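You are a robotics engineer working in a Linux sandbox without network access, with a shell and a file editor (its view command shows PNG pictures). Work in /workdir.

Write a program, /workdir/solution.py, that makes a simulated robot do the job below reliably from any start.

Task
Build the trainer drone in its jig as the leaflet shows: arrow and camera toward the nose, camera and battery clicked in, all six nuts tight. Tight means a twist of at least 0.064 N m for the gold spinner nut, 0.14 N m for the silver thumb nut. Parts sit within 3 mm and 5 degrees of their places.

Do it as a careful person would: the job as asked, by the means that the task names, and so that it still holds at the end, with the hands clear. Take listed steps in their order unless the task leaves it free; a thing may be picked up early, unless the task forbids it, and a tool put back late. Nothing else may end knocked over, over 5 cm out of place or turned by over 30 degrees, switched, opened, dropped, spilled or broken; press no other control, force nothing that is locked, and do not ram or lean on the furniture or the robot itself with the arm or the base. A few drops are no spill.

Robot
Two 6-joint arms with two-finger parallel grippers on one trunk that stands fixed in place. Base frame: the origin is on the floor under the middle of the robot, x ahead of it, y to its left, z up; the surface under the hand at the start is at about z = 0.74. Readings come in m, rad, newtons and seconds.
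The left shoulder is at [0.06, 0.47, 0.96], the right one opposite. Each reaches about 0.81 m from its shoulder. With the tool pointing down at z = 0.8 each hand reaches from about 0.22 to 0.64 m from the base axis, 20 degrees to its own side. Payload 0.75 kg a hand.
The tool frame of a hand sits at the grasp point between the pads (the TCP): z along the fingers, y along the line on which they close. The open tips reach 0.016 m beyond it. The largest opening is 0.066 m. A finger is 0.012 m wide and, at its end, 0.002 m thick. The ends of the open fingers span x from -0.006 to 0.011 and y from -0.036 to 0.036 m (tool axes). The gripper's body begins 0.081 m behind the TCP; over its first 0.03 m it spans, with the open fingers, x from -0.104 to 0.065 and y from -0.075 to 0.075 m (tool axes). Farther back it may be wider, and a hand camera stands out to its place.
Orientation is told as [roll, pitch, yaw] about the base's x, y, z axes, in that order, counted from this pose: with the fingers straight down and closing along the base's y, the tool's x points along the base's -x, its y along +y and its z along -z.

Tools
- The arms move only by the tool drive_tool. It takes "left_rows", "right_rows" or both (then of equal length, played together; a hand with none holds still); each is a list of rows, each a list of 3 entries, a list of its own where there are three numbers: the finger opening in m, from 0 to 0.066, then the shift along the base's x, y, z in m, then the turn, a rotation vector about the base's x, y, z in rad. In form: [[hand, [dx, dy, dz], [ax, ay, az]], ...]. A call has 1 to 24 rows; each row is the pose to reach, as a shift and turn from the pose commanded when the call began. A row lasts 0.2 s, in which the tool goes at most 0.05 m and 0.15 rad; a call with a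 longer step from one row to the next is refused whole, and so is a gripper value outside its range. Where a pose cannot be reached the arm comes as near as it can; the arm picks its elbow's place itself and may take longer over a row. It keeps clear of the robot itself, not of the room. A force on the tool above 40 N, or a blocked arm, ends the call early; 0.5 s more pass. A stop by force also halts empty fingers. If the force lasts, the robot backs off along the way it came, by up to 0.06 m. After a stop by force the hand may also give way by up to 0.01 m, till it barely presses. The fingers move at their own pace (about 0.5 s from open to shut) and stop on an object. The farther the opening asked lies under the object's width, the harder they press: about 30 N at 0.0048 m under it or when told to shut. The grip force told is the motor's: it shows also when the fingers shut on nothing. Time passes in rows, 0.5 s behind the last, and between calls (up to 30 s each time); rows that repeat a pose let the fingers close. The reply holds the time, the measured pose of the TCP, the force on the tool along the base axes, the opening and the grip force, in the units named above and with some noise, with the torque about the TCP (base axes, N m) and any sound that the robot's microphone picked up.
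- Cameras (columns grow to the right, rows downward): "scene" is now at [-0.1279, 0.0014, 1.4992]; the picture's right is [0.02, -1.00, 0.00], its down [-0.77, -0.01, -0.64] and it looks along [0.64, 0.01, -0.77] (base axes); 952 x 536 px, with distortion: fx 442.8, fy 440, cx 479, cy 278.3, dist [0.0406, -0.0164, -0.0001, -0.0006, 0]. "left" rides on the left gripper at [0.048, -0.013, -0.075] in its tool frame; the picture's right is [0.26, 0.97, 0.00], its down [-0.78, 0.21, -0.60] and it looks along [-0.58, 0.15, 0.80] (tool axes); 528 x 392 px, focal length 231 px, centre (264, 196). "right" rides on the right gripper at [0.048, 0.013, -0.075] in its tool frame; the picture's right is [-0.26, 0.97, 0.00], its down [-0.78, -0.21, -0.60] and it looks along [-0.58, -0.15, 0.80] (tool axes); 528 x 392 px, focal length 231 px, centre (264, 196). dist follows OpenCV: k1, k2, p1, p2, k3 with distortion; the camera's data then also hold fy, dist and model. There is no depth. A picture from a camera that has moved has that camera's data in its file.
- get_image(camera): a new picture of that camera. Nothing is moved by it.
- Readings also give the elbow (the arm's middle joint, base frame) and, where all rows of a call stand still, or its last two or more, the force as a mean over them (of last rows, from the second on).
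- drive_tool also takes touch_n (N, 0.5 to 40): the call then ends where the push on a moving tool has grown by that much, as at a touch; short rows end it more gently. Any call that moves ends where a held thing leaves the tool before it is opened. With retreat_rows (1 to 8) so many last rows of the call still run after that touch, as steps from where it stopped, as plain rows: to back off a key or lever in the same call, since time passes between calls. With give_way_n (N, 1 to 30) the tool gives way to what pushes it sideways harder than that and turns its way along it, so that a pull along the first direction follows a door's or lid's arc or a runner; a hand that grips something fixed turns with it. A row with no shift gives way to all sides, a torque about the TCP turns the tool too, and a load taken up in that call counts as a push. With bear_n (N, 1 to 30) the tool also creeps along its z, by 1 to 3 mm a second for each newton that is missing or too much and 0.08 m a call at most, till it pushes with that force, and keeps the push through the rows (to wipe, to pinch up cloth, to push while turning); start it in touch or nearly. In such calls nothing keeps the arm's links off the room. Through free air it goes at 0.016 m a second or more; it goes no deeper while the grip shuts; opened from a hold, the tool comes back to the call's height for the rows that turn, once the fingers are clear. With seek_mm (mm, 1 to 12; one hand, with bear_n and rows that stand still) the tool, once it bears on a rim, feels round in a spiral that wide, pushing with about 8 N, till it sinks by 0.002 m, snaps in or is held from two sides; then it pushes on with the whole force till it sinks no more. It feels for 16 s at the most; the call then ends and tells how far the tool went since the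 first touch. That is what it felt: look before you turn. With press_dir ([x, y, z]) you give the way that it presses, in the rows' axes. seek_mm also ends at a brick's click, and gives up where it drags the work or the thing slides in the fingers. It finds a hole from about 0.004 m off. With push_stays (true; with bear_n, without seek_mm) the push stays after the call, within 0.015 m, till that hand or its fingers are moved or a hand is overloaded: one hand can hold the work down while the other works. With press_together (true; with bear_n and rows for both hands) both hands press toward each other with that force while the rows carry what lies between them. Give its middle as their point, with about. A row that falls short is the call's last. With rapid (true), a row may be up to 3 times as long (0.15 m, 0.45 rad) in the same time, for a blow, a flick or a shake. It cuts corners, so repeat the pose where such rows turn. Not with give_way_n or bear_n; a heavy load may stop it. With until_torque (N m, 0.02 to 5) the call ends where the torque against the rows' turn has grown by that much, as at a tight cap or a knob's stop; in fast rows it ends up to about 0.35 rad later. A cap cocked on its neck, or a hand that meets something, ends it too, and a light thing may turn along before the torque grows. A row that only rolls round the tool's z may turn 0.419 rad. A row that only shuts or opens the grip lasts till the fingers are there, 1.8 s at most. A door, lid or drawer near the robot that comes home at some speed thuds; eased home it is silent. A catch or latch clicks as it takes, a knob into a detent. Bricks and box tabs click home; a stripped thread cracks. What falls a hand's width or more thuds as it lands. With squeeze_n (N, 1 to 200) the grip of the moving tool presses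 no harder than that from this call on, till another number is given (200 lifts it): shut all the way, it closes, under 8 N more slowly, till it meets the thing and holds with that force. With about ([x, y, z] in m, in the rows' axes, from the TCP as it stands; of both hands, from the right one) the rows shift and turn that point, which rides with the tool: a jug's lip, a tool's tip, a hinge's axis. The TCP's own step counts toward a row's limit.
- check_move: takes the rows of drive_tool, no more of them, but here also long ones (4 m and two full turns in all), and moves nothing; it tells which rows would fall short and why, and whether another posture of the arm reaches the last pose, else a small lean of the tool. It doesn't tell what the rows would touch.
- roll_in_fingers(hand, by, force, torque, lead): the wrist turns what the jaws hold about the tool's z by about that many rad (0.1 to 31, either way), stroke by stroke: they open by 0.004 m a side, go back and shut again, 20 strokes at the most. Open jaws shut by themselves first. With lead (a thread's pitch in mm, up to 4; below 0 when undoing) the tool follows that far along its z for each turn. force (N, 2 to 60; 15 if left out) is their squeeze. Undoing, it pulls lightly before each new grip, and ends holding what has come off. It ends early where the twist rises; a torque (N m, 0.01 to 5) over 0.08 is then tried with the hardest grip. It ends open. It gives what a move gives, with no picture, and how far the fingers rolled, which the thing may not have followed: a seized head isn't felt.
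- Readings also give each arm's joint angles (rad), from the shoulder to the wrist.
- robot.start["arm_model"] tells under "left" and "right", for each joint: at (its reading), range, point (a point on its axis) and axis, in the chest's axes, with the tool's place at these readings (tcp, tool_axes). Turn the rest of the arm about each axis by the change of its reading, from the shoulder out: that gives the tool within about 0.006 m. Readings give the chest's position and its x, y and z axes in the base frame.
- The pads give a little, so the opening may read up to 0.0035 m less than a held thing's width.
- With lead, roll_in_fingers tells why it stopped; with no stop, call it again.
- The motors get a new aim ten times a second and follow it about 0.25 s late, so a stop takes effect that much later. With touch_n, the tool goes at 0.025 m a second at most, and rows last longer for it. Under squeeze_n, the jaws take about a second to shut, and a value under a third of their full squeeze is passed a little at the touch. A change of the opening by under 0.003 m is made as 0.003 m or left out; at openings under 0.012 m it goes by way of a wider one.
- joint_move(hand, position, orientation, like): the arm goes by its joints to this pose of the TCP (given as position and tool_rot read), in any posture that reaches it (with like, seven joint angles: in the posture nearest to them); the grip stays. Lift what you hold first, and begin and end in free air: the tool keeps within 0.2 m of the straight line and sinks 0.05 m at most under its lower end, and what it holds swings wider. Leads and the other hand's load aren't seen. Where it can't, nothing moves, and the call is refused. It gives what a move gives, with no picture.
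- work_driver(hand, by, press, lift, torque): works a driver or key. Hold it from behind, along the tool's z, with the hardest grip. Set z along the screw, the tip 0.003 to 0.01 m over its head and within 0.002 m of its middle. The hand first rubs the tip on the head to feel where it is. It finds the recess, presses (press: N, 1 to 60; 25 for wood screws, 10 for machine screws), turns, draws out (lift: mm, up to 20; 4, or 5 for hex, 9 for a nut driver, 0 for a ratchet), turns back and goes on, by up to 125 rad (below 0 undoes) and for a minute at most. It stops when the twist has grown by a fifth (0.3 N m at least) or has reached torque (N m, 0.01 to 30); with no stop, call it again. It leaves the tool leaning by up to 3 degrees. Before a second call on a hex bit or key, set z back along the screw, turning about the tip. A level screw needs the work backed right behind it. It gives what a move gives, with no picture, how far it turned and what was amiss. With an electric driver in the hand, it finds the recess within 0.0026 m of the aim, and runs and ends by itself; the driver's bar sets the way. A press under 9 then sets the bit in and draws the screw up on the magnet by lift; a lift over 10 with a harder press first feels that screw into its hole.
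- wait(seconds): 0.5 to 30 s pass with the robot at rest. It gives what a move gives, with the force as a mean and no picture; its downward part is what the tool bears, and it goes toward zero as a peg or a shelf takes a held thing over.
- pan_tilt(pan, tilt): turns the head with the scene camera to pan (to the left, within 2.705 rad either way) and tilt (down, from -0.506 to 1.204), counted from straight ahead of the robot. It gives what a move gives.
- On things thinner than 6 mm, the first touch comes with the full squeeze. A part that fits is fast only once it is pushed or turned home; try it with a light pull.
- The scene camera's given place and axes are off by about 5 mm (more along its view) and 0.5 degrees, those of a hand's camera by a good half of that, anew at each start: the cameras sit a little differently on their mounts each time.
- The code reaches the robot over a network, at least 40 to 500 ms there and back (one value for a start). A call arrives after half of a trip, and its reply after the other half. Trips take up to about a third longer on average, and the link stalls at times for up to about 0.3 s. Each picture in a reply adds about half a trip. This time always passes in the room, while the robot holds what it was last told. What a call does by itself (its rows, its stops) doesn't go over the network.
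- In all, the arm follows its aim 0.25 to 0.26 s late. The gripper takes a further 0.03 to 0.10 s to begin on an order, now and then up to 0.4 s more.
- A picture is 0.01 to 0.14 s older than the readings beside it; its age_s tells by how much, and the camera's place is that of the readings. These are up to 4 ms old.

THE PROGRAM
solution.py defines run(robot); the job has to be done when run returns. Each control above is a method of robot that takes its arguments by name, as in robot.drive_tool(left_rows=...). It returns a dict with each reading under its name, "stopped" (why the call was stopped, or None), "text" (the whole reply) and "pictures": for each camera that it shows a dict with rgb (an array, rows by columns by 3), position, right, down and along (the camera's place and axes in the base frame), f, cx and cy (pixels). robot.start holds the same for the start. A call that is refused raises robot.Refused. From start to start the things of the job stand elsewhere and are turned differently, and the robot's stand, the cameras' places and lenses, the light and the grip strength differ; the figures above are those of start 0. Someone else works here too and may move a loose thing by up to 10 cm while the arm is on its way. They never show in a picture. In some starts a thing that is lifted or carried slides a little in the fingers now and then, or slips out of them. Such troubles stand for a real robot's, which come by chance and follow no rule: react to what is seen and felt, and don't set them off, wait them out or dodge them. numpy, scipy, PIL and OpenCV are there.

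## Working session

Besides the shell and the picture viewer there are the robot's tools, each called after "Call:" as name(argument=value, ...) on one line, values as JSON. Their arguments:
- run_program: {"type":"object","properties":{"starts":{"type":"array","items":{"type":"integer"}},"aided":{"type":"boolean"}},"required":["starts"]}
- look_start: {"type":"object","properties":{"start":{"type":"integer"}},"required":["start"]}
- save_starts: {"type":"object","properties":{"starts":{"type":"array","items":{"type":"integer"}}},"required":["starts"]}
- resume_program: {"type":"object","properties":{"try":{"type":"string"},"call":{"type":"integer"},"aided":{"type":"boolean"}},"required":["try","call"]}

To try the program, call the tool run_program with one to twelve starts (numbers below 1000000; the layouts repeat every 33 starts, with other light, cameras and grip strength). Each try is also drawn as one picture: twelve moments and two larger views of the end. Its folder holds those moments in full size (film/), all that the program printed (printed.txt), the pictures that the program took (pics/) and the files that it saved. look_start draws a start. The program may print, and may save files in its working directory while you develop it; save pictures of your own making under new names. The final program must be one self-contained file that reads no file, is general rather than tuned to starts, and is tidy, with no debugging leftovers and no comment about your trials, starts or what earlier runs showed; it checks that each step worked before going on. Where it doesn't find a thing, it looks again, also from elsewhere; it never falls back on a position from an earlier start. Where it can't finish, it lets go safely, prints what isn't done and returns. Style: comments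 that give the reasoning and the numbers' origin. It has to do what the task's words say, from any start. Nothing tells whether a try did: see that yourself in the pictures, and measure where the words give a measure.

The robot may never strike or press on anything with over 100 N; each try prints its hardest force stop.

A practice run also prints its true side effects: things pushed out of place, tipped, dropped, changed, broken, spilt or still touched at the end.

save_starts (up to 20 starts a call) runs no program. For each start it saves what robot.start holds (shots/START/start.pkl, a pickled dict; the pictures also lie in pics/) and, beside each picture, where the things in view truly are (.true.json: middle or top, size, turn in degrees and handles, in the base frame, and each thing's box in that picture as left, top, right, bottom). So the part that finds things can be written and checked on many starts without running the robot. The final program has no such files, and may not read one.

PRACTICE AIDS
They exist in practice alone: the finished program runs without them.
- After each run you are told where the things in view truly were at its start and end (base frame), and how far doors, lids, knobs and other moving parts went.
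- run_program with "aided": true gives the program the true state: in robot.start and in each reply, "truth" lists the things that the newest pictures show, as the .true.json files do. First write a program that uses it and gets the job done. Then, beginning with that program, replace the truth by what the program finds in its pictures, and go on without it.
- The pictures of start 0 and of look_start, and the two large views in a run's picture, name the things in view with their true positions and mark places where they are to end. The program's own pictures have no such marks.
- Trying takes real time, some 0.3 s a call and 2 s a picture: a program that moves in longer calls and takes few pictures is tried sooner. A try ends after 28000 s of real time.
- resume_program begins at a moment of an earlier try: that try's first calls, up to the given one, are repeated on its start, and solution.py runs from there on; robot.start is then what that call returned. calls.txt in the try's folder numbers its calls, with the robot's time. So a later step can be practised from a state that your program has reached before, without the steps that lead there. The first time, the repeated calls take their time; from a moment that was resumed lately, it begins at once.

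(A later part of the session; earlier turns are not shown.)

```bash
cd /workdir/dev; cat build.py
```

```text
from screw import *
#--


class Builder(Fitter):
    """Goes through the leaflet's steps."""

    def part_of(self, step):
        return next((part for part in self.built if part.step == step), None)

    def open_seats(self):
        return [seat for step, seat in enumerate(seats_in(self.jig)) if not self.part_of(step)]

    def plan(self, part, seat):
        return next_move(self.hands, part, alike(part.kind, seat), self.room(part), self.jig, self.penalty.get(part.kind, 0.0))

    def plan_aside(self, part, keep_off=()):
        """The best carry of a part to a spot that stays free, and from where it can go on to its seat."""
        seat = next(seat for kind, seat in self.open_seats() if kind is part.kind)
        to_come = [(DISC if kind in PROPS else kind.shape, T) for kind, T in self.open_seats()]
        return by_relay(self.hands, part, alike(part.kind, shifted(seat, THREAD.get(part.kind, 0) * UP)), self.room(part),
                        Room(self.bodies(part) + to_come + list(keep_off)), self.jig, self.penalty.get(part.kind, 0.0))

    def effort(self, part, room):
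        """The cost of the best grip by which a part can be picked up at all."""
        return min(cheapest(part.kind, ease(hand, part.kind, part.T), [(room, part.T)])[0] for hand in self.hands)

    def shut_in_by(self, kind, seat):
        """A loose part that would be hard to pick up once a seat is filled, or that lies too close to the jig for any grip."""
        body = (DISC if kind in PROPS else kind.shape), seat
        spare = [part for part in self.loose if part.kind is not kind and norm(part.middle - apply(seat, kind.shape.middle)) < 0.2]
        for part in spare:
            now, then = (self.effort(part, Room(self.bodies(part) + more)) for more in ([], [body]))
            if then > max(now + 0.8, 3.0) or np.isinf(now) and not part.nudged and np.isinf(self.effort(part, self.room(*self.loose))):
                return part
        return None

    def in_way_of(self, part):
        """The loose part without which another could be picked up most easily."""
        near = [other for other in self.loose if other is not part and norm(other.middle - part.middle) < 0.1 + other.kind.shape.radius]
        near = [other for other in near if np.isfinite(self.effort(part, self.room(*self.loose)) + self.effort(other, self.room(other)))]
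        return min(near, key=lambda other: min(self.effort(part, self.room(part, other)), 50) + norm(other.middle - part.middle), default=None)

    def next_carry(self, kind, seat):
        """The part to be carried next for a step, and a function that plans that carry."""
        part = self.shut_in_by(kind, seat)
        if part:
            return part, lambda: self.plan_aside(part)
        parts = sorted((part for part in self.loose if part.kind is kind), key=lambda part: norm(part.middle - seat[:3, 3]))
        # A part that is on its way already, or that was put wrongly, is taken first.
        wanted = self.last_carried if self.last_carried in parts else parts[0]
        if not wanted.inspected or np.isfinite(self.effort(wanted, self.room(wanted))) or not self.in_way_of(wanted):
            return wanted, lambda: self.plan(wanted, seat)
        part = self.in_way_of(wanted)
        return part, lambda: self.plan_aside(part, [(DISC, pose(None, wanted.middle + 0.04 * UP))])

    def poke(self, paths, room):
        """Takes the shut fingertips along the easiest of some paths, each a cost and points. Returns whether one was free."""
        options = [(np.inf, None, None)]
        for (cost, points), hand, lean, turn in itertools.product(paths, self.hands, np.arange(0, 1.2, 0.08), (0, 0.3, -0.3)):
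            R = tool_turn(bearing(hand, points[0]) + turn, lean)
            tools = np.array([pose(R, point + tip_drop(lean) * UP - R @ PAD) for point in points])
            cost += strain(hand, tools).max() + lean + abs(turn)
            if cost < options[-1][0]:
                options.append(min(options[-1], (cost + crowding(room, tools, np.full(len(tools), -6 * MM)).max(), hand, tools),
                                   key=lambda option: option[0]))
        cost, hand, tools = options[-1]
        if hand:
            log('poke', hand.side, cost, apply(tools[0], PAD), apply(tools[-1], PAD))  #D
            hand.opening = 0.0
            self.travel(hand, shifted(tools[0], 0.025 * UP))
            hand.go(tools[0], 0.04, free=False)
            hand.follow(hand.joints_for(tools), free=False)
            self.lift(hand)
        return bool(hand)

    def spin_clear(self, propeller, part):
        """Notes where a propeller's blades stand. If they keep the hands from a part below, a finger pushes them round."""
        bare = not any(nut.kind is SPINNER and norm((nut.T - propeller.T)[:2, 3]) < 0.02 for nut in self.built)
        for _ in range(3):
            propeller.T, propeller.spins = self.measure(self.nearest(propeller.middle), propeller)[0].T, False
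            angles, bodies = np.radians(np.arange(-60, 60, 10)), self.bodies(part, propeller)
            efforts = np.array([min(9, self.effort(part, Room(bodies + [(propeller.kind.shape, propeller.T @ pose(rot_z(angle)))])))
                                for angle in angles])
            log('spin', efforts.round(1))  #D
            angle = angles[np.argmin(efforts + np.roll(efforts, 1) + np.roll(efforts, -1))]
            if efforts[angles == 0] < efforts.min() + 1 or not angle or not bare:
                return
            # The finger starts in a gap 45 mm from the shaft, where it touches a blade 0.3 rad from the blade's middle.
            arc = np.linspace(-0.8 * np.sign(angle), angle - 0.3 * np.sign(angle), 20)
            paths = [(0, [apply(propeller.T @ pose(rot_z(blade + a)), (0.045, 0, -0.004)) for a in arc]) for blade in np.radians((0, 120, 240))]
            if not self.poke(paths, self.room(propeller)):
                return

    def nudge(self, part):
        """A finger pushes a part that no grip gets at by 3 cm, to where one does. Returns whether it could."""
        room, corners, part.nudged = self.room(part), apply(part.T, part.kind.shape.a), True
        ways = [rot_z(heading)[:, 0] for heading in np.radians(np.arange(0, 360, 15))]
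        ways = [way for way in ways if room.headroom(corners + np.multiply.outer((0.01, 0.02, 0.03), way)[:, None], 1).min() > -MM]
        efforts = [self.effort(Part(part.kind, shifted(part.T, 0.03 * way)), room) for way in ways]
        for effort, way in sorted(zip(efforts, ways), key=lambda pair: pair[0]):
            # The fingertips' middle is up to 6 mm from their edge, and starts 3 mm farther back.
            line = part.middle * (1, 1, 0) + np.outer(np.linspace(0, 0.035, 12) - ((part.middle - corners) @ way).max() - 9 * MM, way)
            paths = [(2 * share, line + (corners[:, 2].min() + share * np.ptp(corners[:, 2])) * UP) for share in (0.1, 0.4, 0.65)]
            if np.isfinite(effort) and self.poke(paths, room):
                part.T = shifted(part.T, 0.03 * way)
                return True
        return False

    def search(self, kind):
        """Looks for a missing part round where it was last seen, and then all over the bench."""
        wanted, self.phantoms = self.missing(kind), []

        def found():
            return self.missing(kind) < wanted

        def uncover(place, reach):
            """A nut can hide under a propeller that sits on its peg."""
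            for propeller in sorted(self.loose, key=lambda part: norm(part.middle - place[:3, 3])):
                peg = propeller.T
                if (kind in NUTS and not found() and propeller.kind in PROPS and propeller.middle[2] > TABLE + 0.012
                        and norm((peg - place)[:2, 3]) < reach):
                    self.convey(propeller, lambda: self.plan_aside(propeller, [(DISC, peg)]))
                    self.look_round(kind, peg)

        if kind in self.last_seen:
            place = self.last_seen.pop(kind)
            self.look_round(kind, place)
            uncover(place, 0.16)
        self.survey(found, kind)
        uncover(self.jig, np.inf)
        log('search', kind.name, wanted, '->', self.missing(kind), [(p.middle.round(3), round(p.match, 2)) for p in self.loose if p.kind is kind])  #D
        if not found():
            raise Trouble(f'the {kind.name} is nowhere to be seen')

    def build_in(self, hand, part, step):
        part.step, part.spins = step, part.kind in PROPS
        self.built.append(part)
        if hand.doubt > 3 or clearance(hand, self.room(), [hand.q]) < 0.02:
            self.lift(hand)
        # A click is proof enough, and a nut is measured as it is run down.
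        if part.kind not in (*NUTS, *CLICKING):
            self.check(hand, part)

    def convey(self, part, plan, step=None, looked=None):
        """Picks a part up by a plan, and fits it as a step or sets it down. looked: the hand that has just inspected it."""
        move = plan()
        if np.isinf(move.cost):
            for propeller in [other for other in self.built if other.spins and norm((other.middle - part.middle)[:2]) < 0.1]:
                self.spin_clear(propeller, part)
            move = plan()
        if np.isinf(move.cost):
            if self.nudge(part):
                return
            raise Trouble(f'no hand gets at the {part.kind.name}')
        log('move', part.kind.name, move.hand.side, move.cost, move.final, show(move.goal), 'hold', grips_of(part.kind).centre[move.grip] * 1e3, 'lean', math.degrees(math.acos(-(part.T @ grips_of(part.kind).T[move.grip])[2, 2])))  #D
        if move.hand is not looked:
            self.inspect(move.hand, part)
        before = self.penalty.get(part.kind, 0.0)
        self.take(move.hand, part, move.grip)
        mark(self, 'held')  #D
        if move.final:
            self.build_in(move.hand, self.insert(move.hand, move.goal), step)
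        else:
            self.set_down(move.hand, move.goal)
            self.last_carried = self.loose[-1]
        self.penalty[part.kind] = 0.0 if move.final else before

    def carry(self, step):
        """Makes one carry toward filling a step's seat."""
        kind, seat = seats_in(self.jig)[step]
        seat = shifted(self.seat_on_host(kind, seat), THREAD.get(kind, 0) * UP)
        for part in self.built:
            part.spins = part.kind in PROPS
        # Whatever was lost is looked for at once, as it may lie where something else is to go.
        for lost in list(self.last_seen):
            self.search(lost)
        if not any(part.kind is kind for part in self.loose):
            self.search(kind)
        part, plan = self.next_carry(kind, seat)
        hand = plan().hand or self.nearest(part.middle)
        self.inspect(hand, part)
        home = min(alike(kind, seat), key=lambda T: gap(T, part.T)[1])
        home = shifted(home, np.clip((part.T - home)[2, 3], -THREAD.get(kind, 0), 0) * UP)
        if part.kind is kind and kind not in CLICKING and tilt_of(part.T) < 0.1 and norm(
                apply(part.T, kind.mates) - apply(home, kind.mates)).max() < (3 if kind.host else 6) * MM:
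            # It slipped out of the fingers right over its seat, or it is a nut that was lost from sight on its stud.
            self.loose.remove(part)
            self.build_in(hand, Part(kind, home), step)
        else:
            self.convey(part, plan, step, hand)

    def fill(self, step):
        """Carries until a step's seat is filled, and returns the part in it."""
        for _ in range(8):
            if self.part_of(step):
                return self.part_of(step)
            self.carry(step)
        raise Trouble(f'the {seats_in(self.jig)[step][0].name} does not get to its place')

    def runner(self, step, firm):
        runner = Runner(self, self.fill(step), seats_in(self.jig)[step][1], firm)
        runner.approach()
        return runner

    def height(self, step):
        return (self.fill(step).T - seats_in(self.jig)[step][1])[2, 3]

    def run_down(self, step, lowest):
        """Runs a nut down to a height above its seat, unless it is nearly down already."""
        if self.height(step) > NEARLY_DOWN:
            runner = self.runner(step, False)
            runner.run_down(lowest)
            self.lift(runner.hand)

    def tighten(self, step, times=1):
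        """Tightens a nut, unless that was done so many times, and sees that it is down on its seat."""
        nut = self.fill(step)
        if nut.tightenings < times:
            runner = self.runner(step, True)
            runner.tighten()
            self.lift(runner.hand)
            self.view_nut(nut)
            log('TIGHT', self.height(step) * 1e3, truth('nut', nut.T))  #D
            # A nut that looks high is worked on for as long as that lowers it.
            if NEARLY_DOWN < self.height(step) < nut.stood - MM:
                nut.stood = self.height(step)
                raise Trouble(f'the {nut.kind.name} is not down on its seat')
            nut.T, nut.to_go, nut.tightenings = shifted(nut.T, -self.height(step) * UP), 0.0, times

    def true_up(self, step):
        """Tightening may swivel a motor's arm on its pins. This draws it back by its nut, if need be.

        The motor is twice as far from the pins as the arm's middle, so a little more than 3 mm there is let pass in the end.
        """
        self.do(step)
        nut, seat = self.part_of(step), seats_in(self.jig)[step][1]
        while nut.draws < 3:
            self.view_nut(nut)
            nut.T = shifted(nut.T, -self.height(step) * UP)
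            self.swivel(self.host(SPINNER, seat), nut.T[:3, 3])
            off = (nut.T - seat)[:3, 3] @ self.sway_of(nut)
            log('true up', off * 1e3, truth('nut', seat))  #D
            if abs(off) < (2.4 + 0.4 * nut.draws) * MM:
                return
            nut.draws += 1
            runner = self.runner(step, False)
            runner.draw(-off * runner.sway)
            self.lift(runner.hand)
            nut.T = seat

    def press_frame(self):
        """The frame lies loose in the jig and may have ridden up on a tab, so the shut fingers press it down at its middle.

        Returns by how much its top then stands too high.
        """
        top = max(self.built, key=lambda part: part.middle[2] - norm((part.middle - self.jig[:3, 3])[:2]))
        point = apply(top.T, (0, 0, top.kind.shape.high[2] if top.kind is BATTERY else PLATE * MM))
        hand = self.nearest(point)
        hand.opening = 0.0
        tools = np.array([pose(R, point + 8 * MM * UP - R @ PAD) for lean in np.arange(0, 1, 0.1) for R in [tool_turn(bearing(hand, point), lean)]])
        tool = tools[np.argmin(strain(hand, tools) + tools[:, 2, 2])]
        self.travel(hand, shifted(tool, 0.02 * UP))
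        hand.go(tool, 0.04, free=False)
        hand.bear(12)
        high = hand_at([hand.T], 0.0)[0, :, 2].min() - point[2]
        log('frame raised', high * 1e3)  #D
        hand.bear(1)
        self.lift(hand)
        return high

    def finish(self):
        # The hand's height is true to 2 mm, and the jig's tabs are 6 mm high.
        if self.press_frame() > 3.5 * MM:
            raise Trouble('the frame does not lie flat in the jig')

    def do(self, step):
        kind, seat = seats_in(self.jig)[step]
        if kind in PROPS and not self.part_of(step):
            arm = self.host(kind, seat)
            arm.T = self.measure(self.nearest(seat[:3, 3]), arm)[0].T
        self.fill(step)
        if kind is SPINNER:
            self.run_down(step, 0.3 * MM)
            self.tighten(step)
        elif kind is THUMB_NUT and seats_in(self.jig)[step + 1][0] is THUMB_NUT:
            # One thumb nut alone would tip the plates like a see-saw, so the first waits just short of its seat.
            self.run_down(step, 0.9 * MM)
        elif kind is THUMB_NUT:
            self.run_down(step - 1, 0.9 * MM)
            # The light strokes cover little of a low thumb nut, so they end before it can stall.
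            self.run_down(step, 1.8 * MM)
            for k, times in ((step, 1), (step - 1, 1), (step, 2)):
                self.tighten(k, times)

    def persist(self, action, *arguments):
        """Tries something until it works, clearing up after each mishap."""
        jolted = False
        for _ in range(14):
            try:
                self.recover()
                if jolted:
                    self.press_frame()
                return action(*arguments)
            except Exception as trouble:
                # Besides a Trouble this may be a call that the robot refuses, or a fit that has no picture to go by.
                log('TROUBLE', trouble, '' if isinstance(trouble, Trouble) else __import__('traceback').format_exc())  #D
                mark(self, 'trouble')  #D
                why = trouble
                jolted = not jolted and any(part.kind is TRAY for part in self.built) and any(
                    clearance(hand, Room([part.body for part in self.built]), [hand.q]) < 0 for hand in self.hands)
        raise Trouble(why)

    def build(self, first=0):
        for step in range(first, len(seats_in(self.jig))):
            self.done = step  #D
            mark(self, 'step')  #D
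            self.persist(self.do, step)
        for nut in [part for part in self.built if part.kind is SPINNER]:
            self.persist(self.true_up, nut.step)
        self.persist(self.finish)

    def withdraw(self):
        """Sets down whatever is still held, and takes both hands clear of the bench."""
        self.persist(self.rest, self.hands)

    def undone(self):
        unfitted = [f'{KIT[kind] - fitted} {kind.name} not fitted' for kind in KIT
                    for fitted in [sum(part.kind is kind for part in self.built)] if fitted < KIT[kind]]
        return unfitted + [f'a {part.kind.name} not tight' for part in self.built if part.kind in NUTS and not part.tightenings]


def run(robot):
    builder = Builder(robot)
    try:
        builder.persist(builder.set_up)
        builder.persist(builder.survey, builder.has_all)
        builder.build()
        print('The drone is built.')
    except Trouble as trouble:
        print(f'Stopped because {trouble}. Not done:', ', '.join(builder.undone()) or 'the last check')
    try:
        builder.withdraw()
    except Trouble as trouble:
        print(f'The hands are not parked, because {trouble}.')
```

```bash
cd /workdir/dev; cat bench.py find.py
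```

```text
from calib import *
#--


class Part:
    """A thing at pose T. Once built in, it has the number of its step.

    Of a nut: to_go is how far down it is yet to be turned, and stood how high it last looked when it was thought tight.
    Of a propeller: spins tells that its blades may have turned since they were last seen.
    """

    inspected, nudged, step, spins = False, False, None, False
    to_go, stood, tightenings, draws = 4 * MM, np.inf, 0, 0

    def __init__(self, kind, T, match=1.0):
        self.kind, self.T, self.match = kind, T, match

    @property
    def body(self):
        return self.kind.shape, self.T

    @property
    def middle(self):
        return apply(self.T, self.kind.shape.middle)

    @property
    def foot(self):
        """How high its lowest corner is above the table."""
        return apply(self.T, np.vstack([self.kind.shape.a, self.kind.shape.b]))[:, 2].min() - TABLE

    def painted(self, views):
        """How well the colours seen all over it suit its paints, each paint counting alike."""
        scores = []
        for view in views:
            uv = view.pixels(apply(self.T, self.kind.shape.core))
            grid = np.stack(np.meshgrid(*(np.linspace(a, b, 50) for a, b in zip(uv.min(0), uv.max(0)))), -1)
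            paints = view.cast([self.body], grid.reshape(-1, 2))[3]
            suit, shown = likeness(view.colours(grid).reshape(-1, 3), paints), view.shows(grid).ravel()
            scores += [suit[shown & (paints == paint)].mean() for paint in set(paints[shown]) - {UNKNOWN}]
        return np.mean(scores or [0])

    def sunk_in(self, other, depth):
        """The share of this part that lies deeper than depth in another."""
        if norm(self.middle - other.middle) > self.kind.shape.radius + other.kind.shape.radius:
            return 0.0
        return (other.kind.shape.distance(apply(inv(other.T) @ self.T, self.kind.shape.core)) < -depth).mean()

    def clashes(self, other):
        """Whether two sightings take up the same room, so that one of them is false."""
        if other.kind not in KIT or self.kind not in KIT:
            return self.sunk_in(other, 1.5 * MM) > 0.4
        twins = self.kind is other.kind and norm(self.middle - other.middle) < 0.3 * self.kind.shape.radius
        return twins or max(self.sunk_in(other, -1.5 * MM), other.sunk_in(self, -1.5 * MM)) > 0.3


def nearby(parts, point, radius):
    return [part.body for part in parts if norm(part.middle - point) < radius + part.kind.shape.radius]


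def in_view(view, kind, T, others):
    """The share of a part that lies in a picture, and not behind the fingers or other things."""
    uv = view.pixels(apply(T, kind.shape.core))
    uv = uv[view.shows(uv)]
    return (view.cast([(kind.shape, T)] + others, uv)[1] <= 0).sum() / len(kind.shape.core) if len(uv) else 0.0


def best_views(views, kind, T, others):
    """Up to three views that show most of a part, and largest."""
    middle = apply(T, kind.shape.middle)
    worth = np.array([in_view(view, kind, T, others) ** 2 * view.f / norm(view.eye - middle) for view in views])
    return [views[i] for i in np.argsort(-worth)[:3] if worth[i] > 0.35 * worth.max()]


def slid(T, kind, view, lift):
    """A pose moved along a view's line of sight, so that it lies higher by lift and looks much the same."""
    ray = view.eye - apply(T, kind.shape.middle)
    return shifted(T, ray * lift / ray[2])


def leeway(kind, raised=False):
    """How far a lying part may be from a guess: flat on the table, unless it may lie on other things."""
    return np.array([0.01, 0.01, 0.008, 0.12, 0.12, 0.2]) if kind.slants or raised else FLAT


def agreement(views, kind, T, others):
    """How well a pose matches in each view, allowing for the millimetre or two by which the views disagree."""
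    fits = [fit([view], kind.shape, T, others, [0.0015] * 3 + [0.02] * 3, (3, 2), 150) for view in views]
    return sum(match * length for _, match, length in fits) / max(1e-6, sum(length for _, _, length in fits))


def look_for(kind, views, turns, near, span, others, lifts=(0,)):
    """The best fit of a kind that lies within span of a sighting, and higher than that by one of the lifts."""
    views = best_views(views, kind, near, others)
    middle = apply(near, kind.shape.middle)
    patch = views[0].cropped(middle, span + 1.2 * kind.shape.radius) if views else None
    if patch is None:
        return Part(kind, near, 0.0)
    finder, sd = Finder(patch), leeway(kind, len(lifts) > 1)
    lift = middle[2] - apply(kind.resting(near[:3, :3]), kind.shape.middle)[2]
    guesses = [guess for R in turns for guess in finder.guesses(kind, R, middle[:2], span + 0.8 * kind.shape.radius, 4, lift)]
    guesses = [near] + [T for _, T in sorted(guesses, key=lambda guess: -guess[0])
                        if norm(apply(T, kind.shape.middle) - middle) < 1.5 * span + 0.3 * kind.shape.radius][:4]
    fits = sorted((fit(views[:1], kind.shape, T, others, sd, (5, 2), 150) for T in guesses), key=lambda x: -x[1])
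    found = []
    for T, match, _ in fits[:3]:
        if match > 0.85 * fits[0][1] and all(gap(T, part.T)[1] > 0.3 for part in found):
            T = max((fit(views, kind.shape, slid(T, kind, views[0], dz), others, sd, (6, 3), 100) for dz in lifts),
                    key=lambda x: x[1])[0]
            found.append(Part(kind, T, agreement(views, kind, T, others)))
    return max(found, key=lambda part: part.match, default=Part(kind, near, 0.0))


def is_plausible(part, views, known):
    """A sighting is false if it lies in the table or in another thing, and not to be trusted if it is mostly hidden."""
    others = nearby([other for other in known if other.kind in KIT], part.middle, 0.1)
    return (part.foot > -(8 if part.kind.slants else 4) * MM and not any(part.clashes(other) for other in known)
            and any(in_view(view, part.kind, part.T, others) > 0.45 for view in views))


def look_askew(kind, views, near, others):
    """The best fit from many random poses round one, for a part that has come to lean on something."""
    dice, middle, sd = np.random.default_rng(0), apply(near, kind.shape.middle), [0.02] * 3 + [0.3] * 3
    starts = [shifted(turned(near, rot_z(dice.normal(0, 0.3 * spread ** 2)) @ rot((*dice.normal(0, 0.3, 2), 0)), middle),
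                      dice.normal((0, 0, 0.012), (0.008 * spread, 0.008 * spread, 0.012))) for spread in (1, 2.5) * 200]
    rough = sorted((fit(views, kind.shape, T, others, sd, (16, 8), 50) for T in starts), key=lambda found: -found[1] * found[2] ** 0.3)
    T = max((fit(views, kind.shape, T, others, sd, (8, 5, 3), 150) for T, _, _ in rough[:10]), key=lambda found: found[1])[0]
    return Part(kind, T, agreement(views, kind, T, others))


def recognise(kind, wanted, finder, views, turns, centre, span, known, aloft):
    """Spots parts of a kind in one picture, checks them in the others, and returns the best that are new.

    aloft: they may have fallen onto the drone.
    """
    parts = [part for part in known if part.kind in KIT]
    fixtures = [part for part in known if part.kind not in KIT]
    apart = 0.5 if kind.shape.radius > 0.05 else 9
    guesses = sorted((guess for R in turns for guess in finder.guesses(kind, R, centre, span, 4 * wanted + 2, apart=apart)),
                     key=lambda guess: -guess[0])
    sightings = []
    for _, T in guesses[:4 * wanted + 4]:
        T, match, _ = fit([finder.view], kind.shape, T, nearby(parts, T[:3, 3], 0.1), leeway(kind), (4, 2), 150)
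        if match > 0.3 and not any(Part(kind, T).clashes(other) for other in parts):
            sightings.append(Part(kind, T, match))
    tried, checked, found = [], [], []
    for seen in sorted(sightings, key=lambda part: -part.match):
        sure = sum(part.match > kind.sure + 0.05 for part in checked) >= wanted
        if sure or len(tried) > 2 * wanted or any(seen.clashes(other) for other in tried + checked):
            continue
        beside = any(seen.sunk_in(other, -0.01) > 0 for other in fixtures)
        lifts = np.arange(0, 0.07 if aloft else 0.025 if kind.slants else 0.01 if beside else MM, 0.0075)
        others = nearby(parts, seen.middle, 0.1)
        part = look_for(kind, views, turns, seen.T, 0.015, others, lifts)
        tried.append(seen)
        rivals = [other for other in checked if part.clashes(other)]
        if all(part.match > other.match for other in rivals) and is_plausible(part, views, known):
            checked = [other for other in checked if other not in rivals] + [part]
    return sorted((part for part in checked if part.match > kind.sure), key=lambda part: -part.match)[:wanted]


def scene_view(robot):
    picture = robot.get_image(camera='scene')['pictures']['scene']
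    return View(picture, table_colour(View(picture, 1.0)))


def find_jig(view):
    fits = [fit([view], JIG.shape, T, [], FLAT, (12, 6, 3, 2)) for _, T in Finder(view).guesses(JIG, UPRIGHT[0], (0.45, 0), (0.3, 0.45), 5)]
    T, match, _ = max(fits, key=lambda found: found[1], default=(None, 0, 0))
    return Part(JIG, T) if match > JIG.sure else None


def find_leaflet(view):
    """The leaflet stands behind the parts and faces the robot. It is mostly out of the picture, so all places are tried."""
    sd = [0.03, 0.03, 0.003, 0.01, 0.03, 0.1]
    rough = sorted((fit([view], LEAFLET.shape, pose(rot_z(yaw), (x, y, TABLE)), [], sd, (16,), 60) for x in np.arange(0.635, 0.92, 0.045)
                    for y in np.arange(-0.36, 0.37, 0.06) for yaw in (-0.15, 0.15)), key=lambda found: -found[1])
    T, match, _ = max((fit([view], LEAFLET.shape, T, [], sd, (12, 6, 3, 2)) for T, _, _ in rough[:6]), key=lambda found: found[1])
    return Part(LEAFLET, T) if match > LEAFLET.sure else None


class Bench:
    """What is known of the things on the bench."""

    def __init__(self, robot):
        self.robot, self.hands = robot, [Hand(robot, side) for side in SHOULDER]
        # Phantoms are the sightings that have turned out false in the search at hand.
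        self.fixtures, self.loose, self.built, self.phantoms = [], [], [], []
        self.last_seen, self.penalty, self.last_carried = {}, {}, None

    @property
    def things(self):
        return self.fixtures + self.built + self.loose

    def missing(self, kind):
        return KIT.get(kind, 1) - sum(part.kind is kind for part in self.things)

    def has_all(self):
        return not any(self.missing(kind) for kind in KIT)

    def set_up(self):
        """Finds the jig and the leaflet, and calibrates both arms and the scene camera on the jig."""
        for hand in self.hands:
            hand.jump(park(hand))
        for pan, tilt in ((0, 0.9), (0.15, 1.0), (-0.15, 0.8)):
            self.robot.pan_tilt(pan=pan, tilt=tilt)
            scene = scene_view(self.robot)
            seen = find_jig(scene)
            if seen:
                break
        else:
            raise Trouble('the jig is not to be seen')
        self.jig, _ = calibrate(self.hands, seen.T)
        self.scene_error = self.jig @ inv(seen.T)
        scene.T = self.scene_error @ scene.T
        leaflet = find_leaflet(scene)
        self.fixtures = [Part(JIG, self.jig)] + [leaflet] * bool(leaflet)

    def take_stock(self, kinds, pictures, shots, centre, span, aloft=False):
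        """Looks through pictures for the missing parts of some kinds, as they usually lie and then as if fallen."""
        for fallen in (False, True):
            for picture in pictures:
                finder = None
                for kind in kinds:
                    turns = kind.falls if fallen else kind.rests
                    if self.missing(kind) > 0 and turns:
                        finder = finder or Finder(picture)
                        finder.explained = picture.mask([p.body for p in self.things if p.kind in KIT or p.kind is LEAFLET])
                        known = self.things + [part for part in self.phantoms if part.kind is kind]
                        for part in recognise(kind, self.missing(kind), finder, shots, turns, centre, span, known, aloft):
                            part.T = shifted(part.T, max(0, -part.foot) * UP)
                            (self.loose if kind in KIT else self.fixtures).append(part)
from arm import *
#--
BINS = 8


class Pattern:
    """The edges of a resting part as seen from above, round the spot that its key paint marks."""

    def __init__(self, kind, R):
        T = kind.resting(R)
        above = View({'rgb': np.zeros((800, 800, 3), np.uint8), 'f': 3000.0, 'cx': 400.5, 'cy': 400.5}, 1, pose(DOWN, (0, 0, 2.5)))
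        o = Outline(above, kind.shape, T, [], 400)
        vivid = np.where(o.paints == UNKNOWN, -1, SCATTER[o.paints] + 0.2 * abs(LIGHT[o.paints] - 1))
        paints = np.where(vivid[0] > vivid[1], *o.paints)
        # Edges are drawn by their weight, and every paint gets a share however little of it there is.
        share = np.cumsum(o.weight * (o.weight > 0.5) * (paints != UNKNOWN) / np.sqrt(np.bincount(paints)[paints]))
        k = np.searchsorted(share, (np.arange(64) + 0.5) / 64 * share[-1])
        points, keyed = apply(T, o.points[k]), paints[k] == kind.key
        # Of several patches of the key paint, the one nearest its first edge is taken.
        first = points[np.argmax(keyed)]
        self.anchor = points[keyed & (norm(points - first) < 0.045)].mean(0)
        self.spot = points[keyed & (norm(points - first) < 0.045)] - self.anchor
        self.points, self.paints = points - self.anchor, paints[k]
        self.along = unit((kind.shape.b - kind.shape.a)[o.edge[k]]) @ R.T
        self.T, self.radius = shifted(T, -self.anchor), norm(self.points[:, :2]).max()
        upright = R[2, 2] > 0.9
        self.period = 2 * math.pi / (kind.fold or 1e6) if upright else 2 * math.pi


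PATTERNS = {}


class Finder:
    """Tries a part at all places and turns in one view, with edges and paints smeared so that a near miss scores."""

    def __init__(self, view):
        self.view, self.cache, self.explained = view, {}, np.zeros_like(view.covered)
        image = cv2.GaussianBlur(view.image, (0, 0), 0.7)
        gx, gy = (cv2.Sobel(image, -1, *d, scale=0.125) for d in ((1, 0), (0, 1)))
        xx, xy, yy = (gx * gx).sum(2), (gx * gy).sum(2), (gy * gy).sum(2)
        strength = (xx + yy) / (0.15 + image.mean(2)) ** 2
        strength = strength / (strength + 0.05 ** 2) * (view.covered == 0)
        angle = np.arctan2(2 * xy, xx - yy)
        self.edges = np.stack([strength * np.maximum(0, np.cos(angle - 2 * math.pi * k / BINS)) ** 2
                               for k in range(BINS)]).astype(np.float32)

    def smeared(self, paint, reach):
        if (paint, reach) not in self.cache:
            disc = cv2.getStructuringElement(cv2.MORPH_ELLIPSE, (2 * reach + 1,) * 2)
            if paint is None:
                layers = np.stack([cv2.blur(cv2.dilate(e, disc), (3, 3)) for e in self.edges])
            else:
                layers = cv2.dilate(likeness(self.view.image, paint).astype(np.float32) * (self.view.covered == 0), disc)
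            self.cache[paint, reach] = layers.astype(np.float16)
        return self.cache[paint, reach]

    def lookup(self, points):
        uv = self.view.pixels(points)
        u, v = np.moveaxis(np.clip(np.rint(uv), 0, self.view.size - 1).astype(int), -1, 0)
        return u, v, self.view.shows(uv, 0)

    def score(self, pattern, places, turns, reach):
        """The score of each place (rows) at each turn (columns); edges out of sight count for a little."""
        points = np.einsum('tij,pj->tpi', turns, pattern.points)
        u, v, shown = self.lookup(places[:, None, None] + points)
        middle = places.mean(0) + points
        d = self.view.pixels(middle + MM * np.einsum('tij,pj->tpi', turns, pattern.along)) - self.view.pixels(middle)
        bins = np.rint(np.arctan2(d[..., 0], -d[..., 1]) * BINS / math.pi).astype(int) % BINS
        value = self.smeared(None, reach)[bins, v, u].astype(np.float32)
        for paint in np.unique(pattern.paints):
            k = pattern.paints == paint
            value[..., k] *= 0.15 + 0.85 * self.smeared(paint, reach)[v[..., k], u[..., k]].astype(np.float32)
        return np.where(shown, value, 0.25).mean(2)

    def guesses(self, kind, R, centre, span, count, lift=0.0, apart=0.5):
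        """The likeliest distinct poses of a kind that rests as R, with its key paint within span of a centre.

        Poses in one place count as distinct when they are turned apart by so many rad.
        """
        name = kind, R.round(3).tobytes()
        if name not in PATTERNS:
            PATTERNS[name] = Pattern(kind, R)
        pattern = PATTERNS[name]
        pixel = norm(self.view.eye - (*centre, TABLE)) / self.view.f
        step = max(1.5 * pixel, 0.035 * pattern.radius, 1.5 * MM)
        reach = int(np.clip(round(step / pixel), 1, 5))
        x, y = (np.arange(c - s, c + s, step) for c, s in zip(centre, np.broadcast_to(span, 2)))
        places = np.stack([*np.meshgrid(x, y), np.full((len(y), len(x)), pattern.anchor[2] + lift)], -1).reshape(-1, 3)
        u, v, shown = self.lookup(places)
        places = places[shown & (self.explained[v, u] == 0)]
        # Only the places that have edges of the key paint round them are worth turning the part on.
        a, r = np.arange(12) * math.pi / 6, np.resize(np.quantile(norm(pattern.spot[:, :2]), (0.3, 0.7)), 12)
        u, v, _ = self.lookup(places[:, None] + np.column_stack([r * np.cos(a), r * np.sin(a), 0 * a]))
        edge = self.smeared(None, reach).max(0)
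        promise = (self.smeared(kind.key, reach + 1)[v, u].astype(np.float32) * edge[v, u]).mean(1)
        yaws = np.arange(0, pattern.period, 1.6 * step / pattern.radius)
        turns = np.array([rot_z(yaw) for yaw in yaws])
        order = np.argsort(-promise)[:30000 // len(yaws)]
        places = places[order[promise[order] > 0.12]]
        if not len(places):
            return []
        # Edge directions are worked out once for each patch of the table.
        patch = np.unique(np.rint(places[:, :2] / 0.06), axis=0, return_inverse=True)[1].ravel()
        scores = np.zeros((len(places), len(yaws)))
        for k in range(patch.max() + 1):
            scores[patch == k] = self.score(pattern, places[patch == k], turns, reach)
        found = []
        while len(found) < count and scores.max() > 0.3:
            i, j = np.unravel_index(scores.argmax(), scores.shape)
            found.append((scores[i, j], pose(turns[j], places[i]) @ pattern.T))
            scores[np.ix_(norm(places - places[i]) < max(0.012, 0.3 * pattern.radius),
                          abs(wrap(yaws - yaws[j], pattern.period)) < apart)] = 0
        return found
```

```bash
cd /workdir/dev; cat work.py
```

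```text
from plan import *
#--


def raised(hand, T, level):
    """The joints with the tool lifted to a level, and drawn in as far as the reach demands."""
    inward = unit((SHOULDER[hand.side] - T[:3, 3]) * (1, 1, 0))
    for pull in np.arange(0, 0.15, 0.01) if level > T[2, 3] else ():
        q = hand.joints_for(shifted(T, UP * (level - T[2, 3]) + pull * inward))
        if reachable(q):
            return q
    return hand.joints_for(T)


def clearance(hand, room, path):
    """How high the hand and its load pass over things along a path of joint angles."""
    tools = np.array([hand.tool_at(q) for q in path])
    points = hand_at(tools, max(hand.width, hand.opening))
    if hand.load:
        shape = hand.load.kind.shape
        load = apply(hand.load.T, np.vstack([shape.a, (shape.a + shape.b) / 2, shape.core]))
        points = np.hstack([points, load @ tools[:, :3, :3].transpose(0, 2, 1) + tools[:, None, :3, 3]])
    return room.headroom(points, 10).min()


def route(hand, room, goal):
    """A way to a pose: straight up, across at the lowest level that clears all by 25 mm, and straight down."""
    start, best, path = hand.T, -np.inf, None
    for level in TABLE + np.arange(0.05, 0.34, 0.02):
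        up, over = raised(hand, start, level), raised(hand, goal, level)
        across = hand.swing(over, up)
        free = clearance(hand, room, np.vstack([up, across]))
        if free > best:
            best, path = free, [hand.line(hand.tool_at(up), 0.15), across, hand.line(goal, 0.15, hand.tool_at(over))]
        if free > 0.025:
            break
    return np.vstack(path)


def arrow_way(board, shots):
    """The board's pose, turned so that its white arrow and sockets lie where the pictures show them."""
    ways = [Part(BOARD, board.T @ pose(rot_z(k * math.pi / 2))) for k in range(4)]
    log('   arrow', np.array([way.painted(shots) for way in ways]))  #D
    return max(ways, key=lambda way: way.painted(shots)).T


class Worker(Bench):
    """Carries parts about the bench."""

    def bodies(self, *but):
        return [(DISC, part.T) if part.spins else part.body for part in self.things if part not in but]

    def room(self, *but):
        return Room(self.bodies(*but))

    def around(self, part):
        return nearby([other for other in self.things if other is not part], part.middle, 0.08)

    def nearest(self, point):
        return min(self.hands, key=lambda hand: norm(point - SHOULDER[hand.side]))

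    def lift(self, hand):
        """Goes straight up. In free air the hand also learns anew which pose it was last told."""
        hand.go(hand.tool_at(raised(hand, hand.T, hand.T[2, 3] + HOVER)), 0.06)

    def rest(self, hands):
        for hand in hands:
            if np.abs(hand.q - park(hand)).max() > 0.1:
                hand.follow(route(hand, self.room(), hand.tool_at(park(hand))))

    def travel(self, hand, goal):
        self.rest(other for other in self.hands if other is not hand)
        if hand.doubt > 3:
            self.lift(hand)
        hand.follow(route(hand, self.room(), goal))

    def overlook(self, hand, point, distance, headings=(0.5, -0.5)):
        """Pictures of a point from above, from its two sides."""
        room, shots, hand.opening = self.room(), [], WIDEST
        for heading in headings:
            for d in distance + np.arange(0, 0.16, 0.02):
                q = outlook(hand, point, d, tool_turn(bearing(hand, point) + heading, 0), (264 + 150 * heading, 80), TABLE)
                if q is not None and clearance(hand, room, [q]) > 0.025:
                    self.travel(hand, hand.tool_at(q))
                    shots.append(hand.look())
                    break
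        return shots

    def examine(self, hand, part):
        """Measures a loose part closely. Returns whether it is there; a sliver of outline is no proof of that."""
        kind, others = part.kind, self.around(part)
        shots = self.overlook(hand, part.middle, max(0.15, 2.5 * kind.shape.radius))
        seen = look_for(kind, shots, [part.T[:3, :3]] + kind.rests * (len(kind.rests) > 1), part.T, 0.01, others, (0, 0.004))
        if not kind.fold and shots:
            # A nut shows so few edges, and so many glints, that it is also tried in every way that it can lie.
            starts = (kind.resting(rot_z(yaw) @ R, seen.middle[:2]) for R in kind.rests + kind.falls for yaw in np.arange(0, 6.2, 0.52))
            T = max((fit(shots, kind.shape, T, others, [0.005, 0.005, 0.001, 0.002, 0.002, 0.2], (10, 5, 3), 80) for T in starts),
                    key=lambda found: found[1])[0]
            seen = max(seen, Part(kind, T, agreement(shots, kind, T, others)), key=lambda part: part.match)
        level, tilt = kind.levelled(seen.T)
        log('inspect', kind.name, show(inv(part.T) @ seen.T), seen.match, 'foot', seen.foot * 1e3, 'tilt', math.degrees(tilt), 'at', seen.middle)  #D
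        if tilt < 0.2 and shots:
            level = fit(shots, kind.shape, level, others, [0.003] * 3 + [0.002, 0.002, 0.05], (4, 3, 2))[0]
            flat = Part(kind, level, agreement(shots, kind, level, others))
            log('   flat', flat.match, 'foot', flat.foot * 1e3)  #D
            seen = flat if flat.match > seen.match - 0.03 else seen
        for shot in shots: note('inspect ' + kind.name, shot, [seen.body], others)  #D
        log('   in view', np.array([in_view(shot, kind, seen.T, others) for shot in shots]))  #D
        if (seen.match < kind.sure - 0.1 or any(seen.clashes(other) for other in self.fixtures[:1] + self.built)
                or all(in_view(shot, kind, seen.T, others) < 0.3 for shot in shots)):
            return False
        seen.T = shifted(seen.T, max(0, -seen.foot) * UP)
        part.T, part.match, part.inspected = arrow_way(seen, shots) if kind is BOARD else seen.T, seen.match, True
        return True

    def inspect(self, hand, part):
        if not self.examine(hand, part):
            self.lose(part)

    def lose(self, part):
        for parts in (self.loose, self.built):
            if part in parts:
                parts.remove(part)
        self.last_seen[part.kind] = part.T
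        raise Trouble(f'the {part.kind.name} is not where it should be')

    def sweep(self, hand, stagger):
        """Pictures from 0.27 m of all of the bench that a hand reaches. The fingers hide a different part of each."""
        s, room, shots = MIRROR[hand.side], self.room(), []
        hand.opening, depths = WIDEST, np.arange(0.25, 0.7, 0.11)
        for x, y in [(x, y) for y, way in ((0.5, 1), (0.28, -1), (0.08, 1)) for x in depths[::way]]:
            target = np.array([x + stagger, -s * (y + stagger), TABLE])
            q = outlook(hand, target, 0.27, tool_turn((0.2 + 12 * stagger) * s, 0), (264, 70), TABLE + 0.14)
            if q is not None and clearance(hand, room, hand.swing(q)) > 0.015:
                hand.follow(hand.swing(q))
                shots.append(hand.look())
        self.rest([hand])
        return shots

    def look_through(self, kind, *where):
        """Takes stock of a missing kind and examines each new sighting, until one is true or none is left."""
        wanted = self.missing(kind)
        for _ in range(5):
            known = list(self.loose)
            self.take_stock([kind], *where)
            false = [part for part in self.loose if part not in known and not self.examine(self.nearest(part.middle), part)]
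            log('sighted', [(p.middle.round(3), p in false) for p in self.loose if p not in known])  #D
            self.loose, self.phantoms = [part for part in self.loose if part not in false], self.phantoms + false
            if not false or self.missing(kind) < wanted:
                return

    def survey(self, done, sought=None):
        """Takes stock of the whole bench, up to three times and from different places, until a test is passed."""
        shots = []
        for stagger in (0.0, 0.04, -0.04):
            if not done():
                self.rest(self.hands)
                fresh, scene = [shot for hand in self.hands for shot in self.sweep(hand, stagger)], scene_view(self.robot)
                scene.T, shots = self.scene_error @ scene.T, shots + fresh
                where = [scene] + fresh, shots, (0.52, 0), (0.32, 0.72)
                self.take_stock([kind for kind in [*KIT, RACK, PEG_BOARD] if kind is not sought], *where)
                if sought:
                    self.look_through(sought, *where)
                log('survey', len(fresh), 'missing', [k.name for k in list(KIT) + [RACK, PEG_BOARD] if self.missing(k)])  #D

    def look_round(self, kind, T):
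        """Looks for a missing part round a pose: on the table, on other things, and leaning on them."""
        wanted, point = self.missing(kind), apply(T, kind.shape.middle) * (1, 1, 0) + TABLE * UP
        shots = self.overlook(self.nearest(point), point, 0.28, (0.6, 0, -0.6))
        for shot in shots: note('search ' + kind.name, shot, [], [])  #D
        for aloft in (False, True):
            if self.missing(kind) == wanted:
                self.look_through(kind, shots, shots, point[:2], 0.17, aloft)
        if self.missing(kind) == wanted and kind.fold:
            fall = max(0, self.room().headroom(apply(T, kind.shape.core), 0))
            part = look_askew(kind, shots, shifted(T, -fall * UP), nearby(self.things, point, 0.1))
            log('askew', part.middle, part.match)  #D
            if part.match > kind.sure + 0.08 and is_plausible(part, shots, self.things):
                self.loose.append(part)

    def take(self, hand, part, grip):
        """Picks a part up, looking at it twice more on the way down."""
        kind, grips, others = part.kind, grips_of(part.kind), self.around(part)
        hold, width, first, shots = grips.T[grip], grips.width[grip], part.T, []

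        def look():
            shots.append(hand.look())
            part.T, match, length = fit(shots, kind.shape, part.T, others, [1.5 * MM, 1.5 * MM, MM, 0.003, 0.003, 0.02], (4, 3, 2), prior=first)
            log('refit', show(inv(first) @ part.T), match, length, agreement(shots[-1:], kind, part.T, others), part.match)  #D
            note('refit ' + kind.name, shots[-1], [part.body], others)  #D
            if agreement(shots[-1:], kind, part.T, others) < 0.45 * part.match:
                raise Trouble(f'the {kind.name} has moved')

        # Should this try fail, the next one is to prefer another grip.
        self.penalty[kind] = self.penalty.get(kind, 0.0) + 0.4 * grips.like(grip)
        hand.opening = min(WIDEST, width + 0.03)
        self.travel(hand, shifted(part.T @ hold, HOVER * UP))
        look()
        room = self.room(part)
        # A finger on a propeller has to come down near the hub, where the blade is low, and is aimed before it touches.
        spares = (0.006,) if kind in PROPS and grips.cost[grip] < ROUGH else (0.018, 0.013, 0.008)
        above = 4 * MM * UP * (kind in PROPS)
        hand.opening = min(WIDEST, width + next((spare for spare in spares if room.headroom(
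            hand_at([part.T @ hold], width + spare), 3)[0] > -0.5 * MM), spares[-1]))
        hand.go(shifted(part.T @ hold, above), 0.06, free=kind in PROPS)
        look()
        if hand.settle(shifted(part.T @ hold, above)) > 5 * MM:
            raise Trouble(f'the fingers do not get round the {kind.name}')
        if kind in PROPS:
            hand.go(shifted(part.T @ hold, -2 * MM * UP), 0.03, free=False)
        log('grasp miss', show(inv(part.T @ hold) @ hand.T))  #D
        hand.send([0.0] * 5, squeeze_n=16 if kind in PROPS else 200)
        log('closed', hand.width * 1e3, 'of', width * 1e3, show(inv(part.T @ hold) @ hand.T))  #D
        if not hand.grips(width):
            raise Trouble(f'the fingers missed the {kind.name}')
        # The fingers draw the part to the middle between them.
        held = inv(hand.T) @ part.T
        held[1, 3] -= apply(held, grips.centre[grip])[1]
        self.loose.remove(part)
        hand.load, hand.expected, hand.held_width, hand.best_match = Part(kind, held), held, hand.width, 0.0
        hand.go(shifted(hand.T, HOVER * UP), 0.06, free=False)
        self.weigh_up(hand, hand.look())

    def weigh_up(self, hand, shot):
        """Measures how the load lies in the fingers. It turns most easily about the line on which they close."""
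        load, view, fingers = hand.load, shot.bare(hand.mount), [(shot.fingers, np.eye(4))]
        if not hand.grips(hand.held_width):
            raise Trouble(f'the {load.kind.name} has slipped out')
        tight = np.array([0.7 * MM, 0.3 * MM, 0.7 * MM, 0.005, 0.008, 0.015])
        loose = np.array([2 * MM, 0.5 * MM, 2 * MM, 0.06, 0.08, 0.08])

        def best(starts, sd, reaches):
            return max((fit([view], load.kind.shape, T, fingers, sd, reaches, 200, pivot=apply(inv(T), PAD))[:2] for T in starts),
                       key=lambda found: found[1])

        def slid(angles, shifts=((0, 0, 0),)):
            return [shifted(turned(hand.expected, rot_y(angle), PAD), np.array(shift) * MM) for angle in angles for shift in shifts]

        T, match = best([hand.expected], tight, (4, 3, 2))
        d = lambda T: show(pose(T[:3, :3] @ hand.expected[:3, :3].T, apply(T @ inv(hand.expected), PAD) - PAD))  #D
        log('in hand', d(T), match, hand.width * 1e3)  #D
        # Wider searches, each made only if the match has fallen far enough, and believed only if it gains enough.
        wide = slid(np.arange(-0.6, 0.61, 0.15), [(0, 0, 0), (0, 0, 5), (4, 0, 0), (-4, 0, 0)]), loose, (9, 5, 3, 2)
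        if load.kind in PROPS:
            searches = [(0.02, 0.0, [hand.expected @ pose(rot_z(yaw)) for yaw in np.arange(-0.4, 0.41, 0.1)], loose, (8, 5, 3, 2)),
                        (0.12, 0.07, *wide)]
        elif load.kind.shape.radius < 0.045:
            # A small part shifts but hardly turns, while its glints and round edges would pass for those of a tilted one.
            searches = [(-1.0, 0.04, slid([0], [(2, 0, 0), (-2, 0, 0), (4, 0, 0), (-4, 0, 0), (0, 0, 3)]), tight, (4, 3, 2)),
                        (0.2 if load.kind.fold else 0.3, 0.2, *wide)]
        else:
            # What is held by a stud, a tube or a motor also turns about that.
            swung = [turned(hand.expected, rot(angle * hand.expected[:3, 2]), PAD) for angle in np.arange(-0.48, 0.49, 0.08)]
            searches = [(0.02, 0.02, slid((-0.14, -0.08, -0.04, 0.04, 0.08, 0.14)), tight * (1, 1, 1, 2, 3, 2), (6, 3, 2)),
                        (0.06, 0.04, swung, tight * (1, 1, 1, 6, 4, 3), (9, 5, 3, 2)), (0.12, 0.12, *wide)]
        for fall, gain, starts, sd, reaches in searches:
            if match < load.match - fall:
                found, better = best(starts, sd, reaches)
                log('   slid', d(found), better)  #D
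                if better > max(match + gain, 0.4):
                    T, match, hand.expected = found, better, found
        note('held ' + load.kind.name, view, [(load.kind.shape, T)], fingers)  #D
        load.T, load.match, hand.best_match = T, match, max(match, hand.best_match)

    def easiest(self, hand, places):
        """Of some places for the load, each a pose and a cost, the one that suits the way in which it is held."""
        tools = np.array([T for T, _ in places]) @ inv(hand.load.T)
        above = tools + np.outer(np.r_[UP, 0], [0, 0, 0, 0.03])
        cost = np.maximum(strain(hand, tools), strain(hand, above)) + [cost for _, cost in places]
        k = np.argsort(cost)[:100]
        room, widths = self.room(), np.full(len(k), hand.width)
        cost[k] += np.minimum(5, crowding(room, tools[k], widths)) + 0.5 * (room.headroom(hand_at(tools[k], widths + 0.012), 2) < 3.5 * MM)
        k = k[cost[k].argmin()]
        if not np.isfinite(cost[k]):
            raise Trouble(f'the {hand.load.kind.name} cannot be brought there as it is held')
        return places[k][0]

    def let_go(self, hand):
        """Stops pushing, so that the hand does not spring on, and opens the fingers."""
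        hand.send([hand.idle(hand.q)] * 2 + [hand.width + 0.012] * 3)
        hand.load = None

    def set_down(self, hand, goal):
        """Lowers the load until the bench bears it, 3 mm past where it should touch."""
        load = hand.load
        self.travel(hand, shifted(goal, 0.025 * UP) @ inv(load.T))
        self.weigh_up(hand, hand.look())
        goal = self.easiest(hand, [(goal, 0)])
        hand.go(shifted(goal, -0.003 * UP) @ inv(load.T), 0.04, free=False)
        log('set down', show(inv(goal) @ hand.T @ load.T))  #D
        self.let_go(hand)
        self.loose.append(Part(load.kind, goal))
        self.lift(hand)

    def put_aside(self, hand):
        """Sets the load down on a free spot: as it usually lies if the grip allows that, or else as it is held."""
        load, room = hand.load, self.room()
        places = resting_places(load.kind, room, self.jig, load.kind.rests)
        held = (hand.T @ load.T)[:3, :3]
        self.set_down(hand, self.easiest(hand, places + [
            (load.kind.resting(rot_z(yaw_of(T)) @ held, apply(T, load.kind.shape.middle)[:2]), 3 + cost) for T, cost in places]))

    def recover(self):
        """After a mishap: lifts the hands clear, sets down what they still hold, and notes where the rest was lost."""
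        for hand in self.hands:
            if hand.load and not hand.grips(hand.held_width):
                self.last_seen[hand.load.kind], hand.load = hand.T @ hand.load.T, None
            if not hand.load and hand.opening < hand.width + 0.004:
                self.let_go(hand)
        for hand in self.hands:
            if clearance(hand, self.room(), [hand.q]) < 0.03 or hand.doubt > 3:
                self.lift(hand)
            if hand.load:
                self.put_aside(hand)
```

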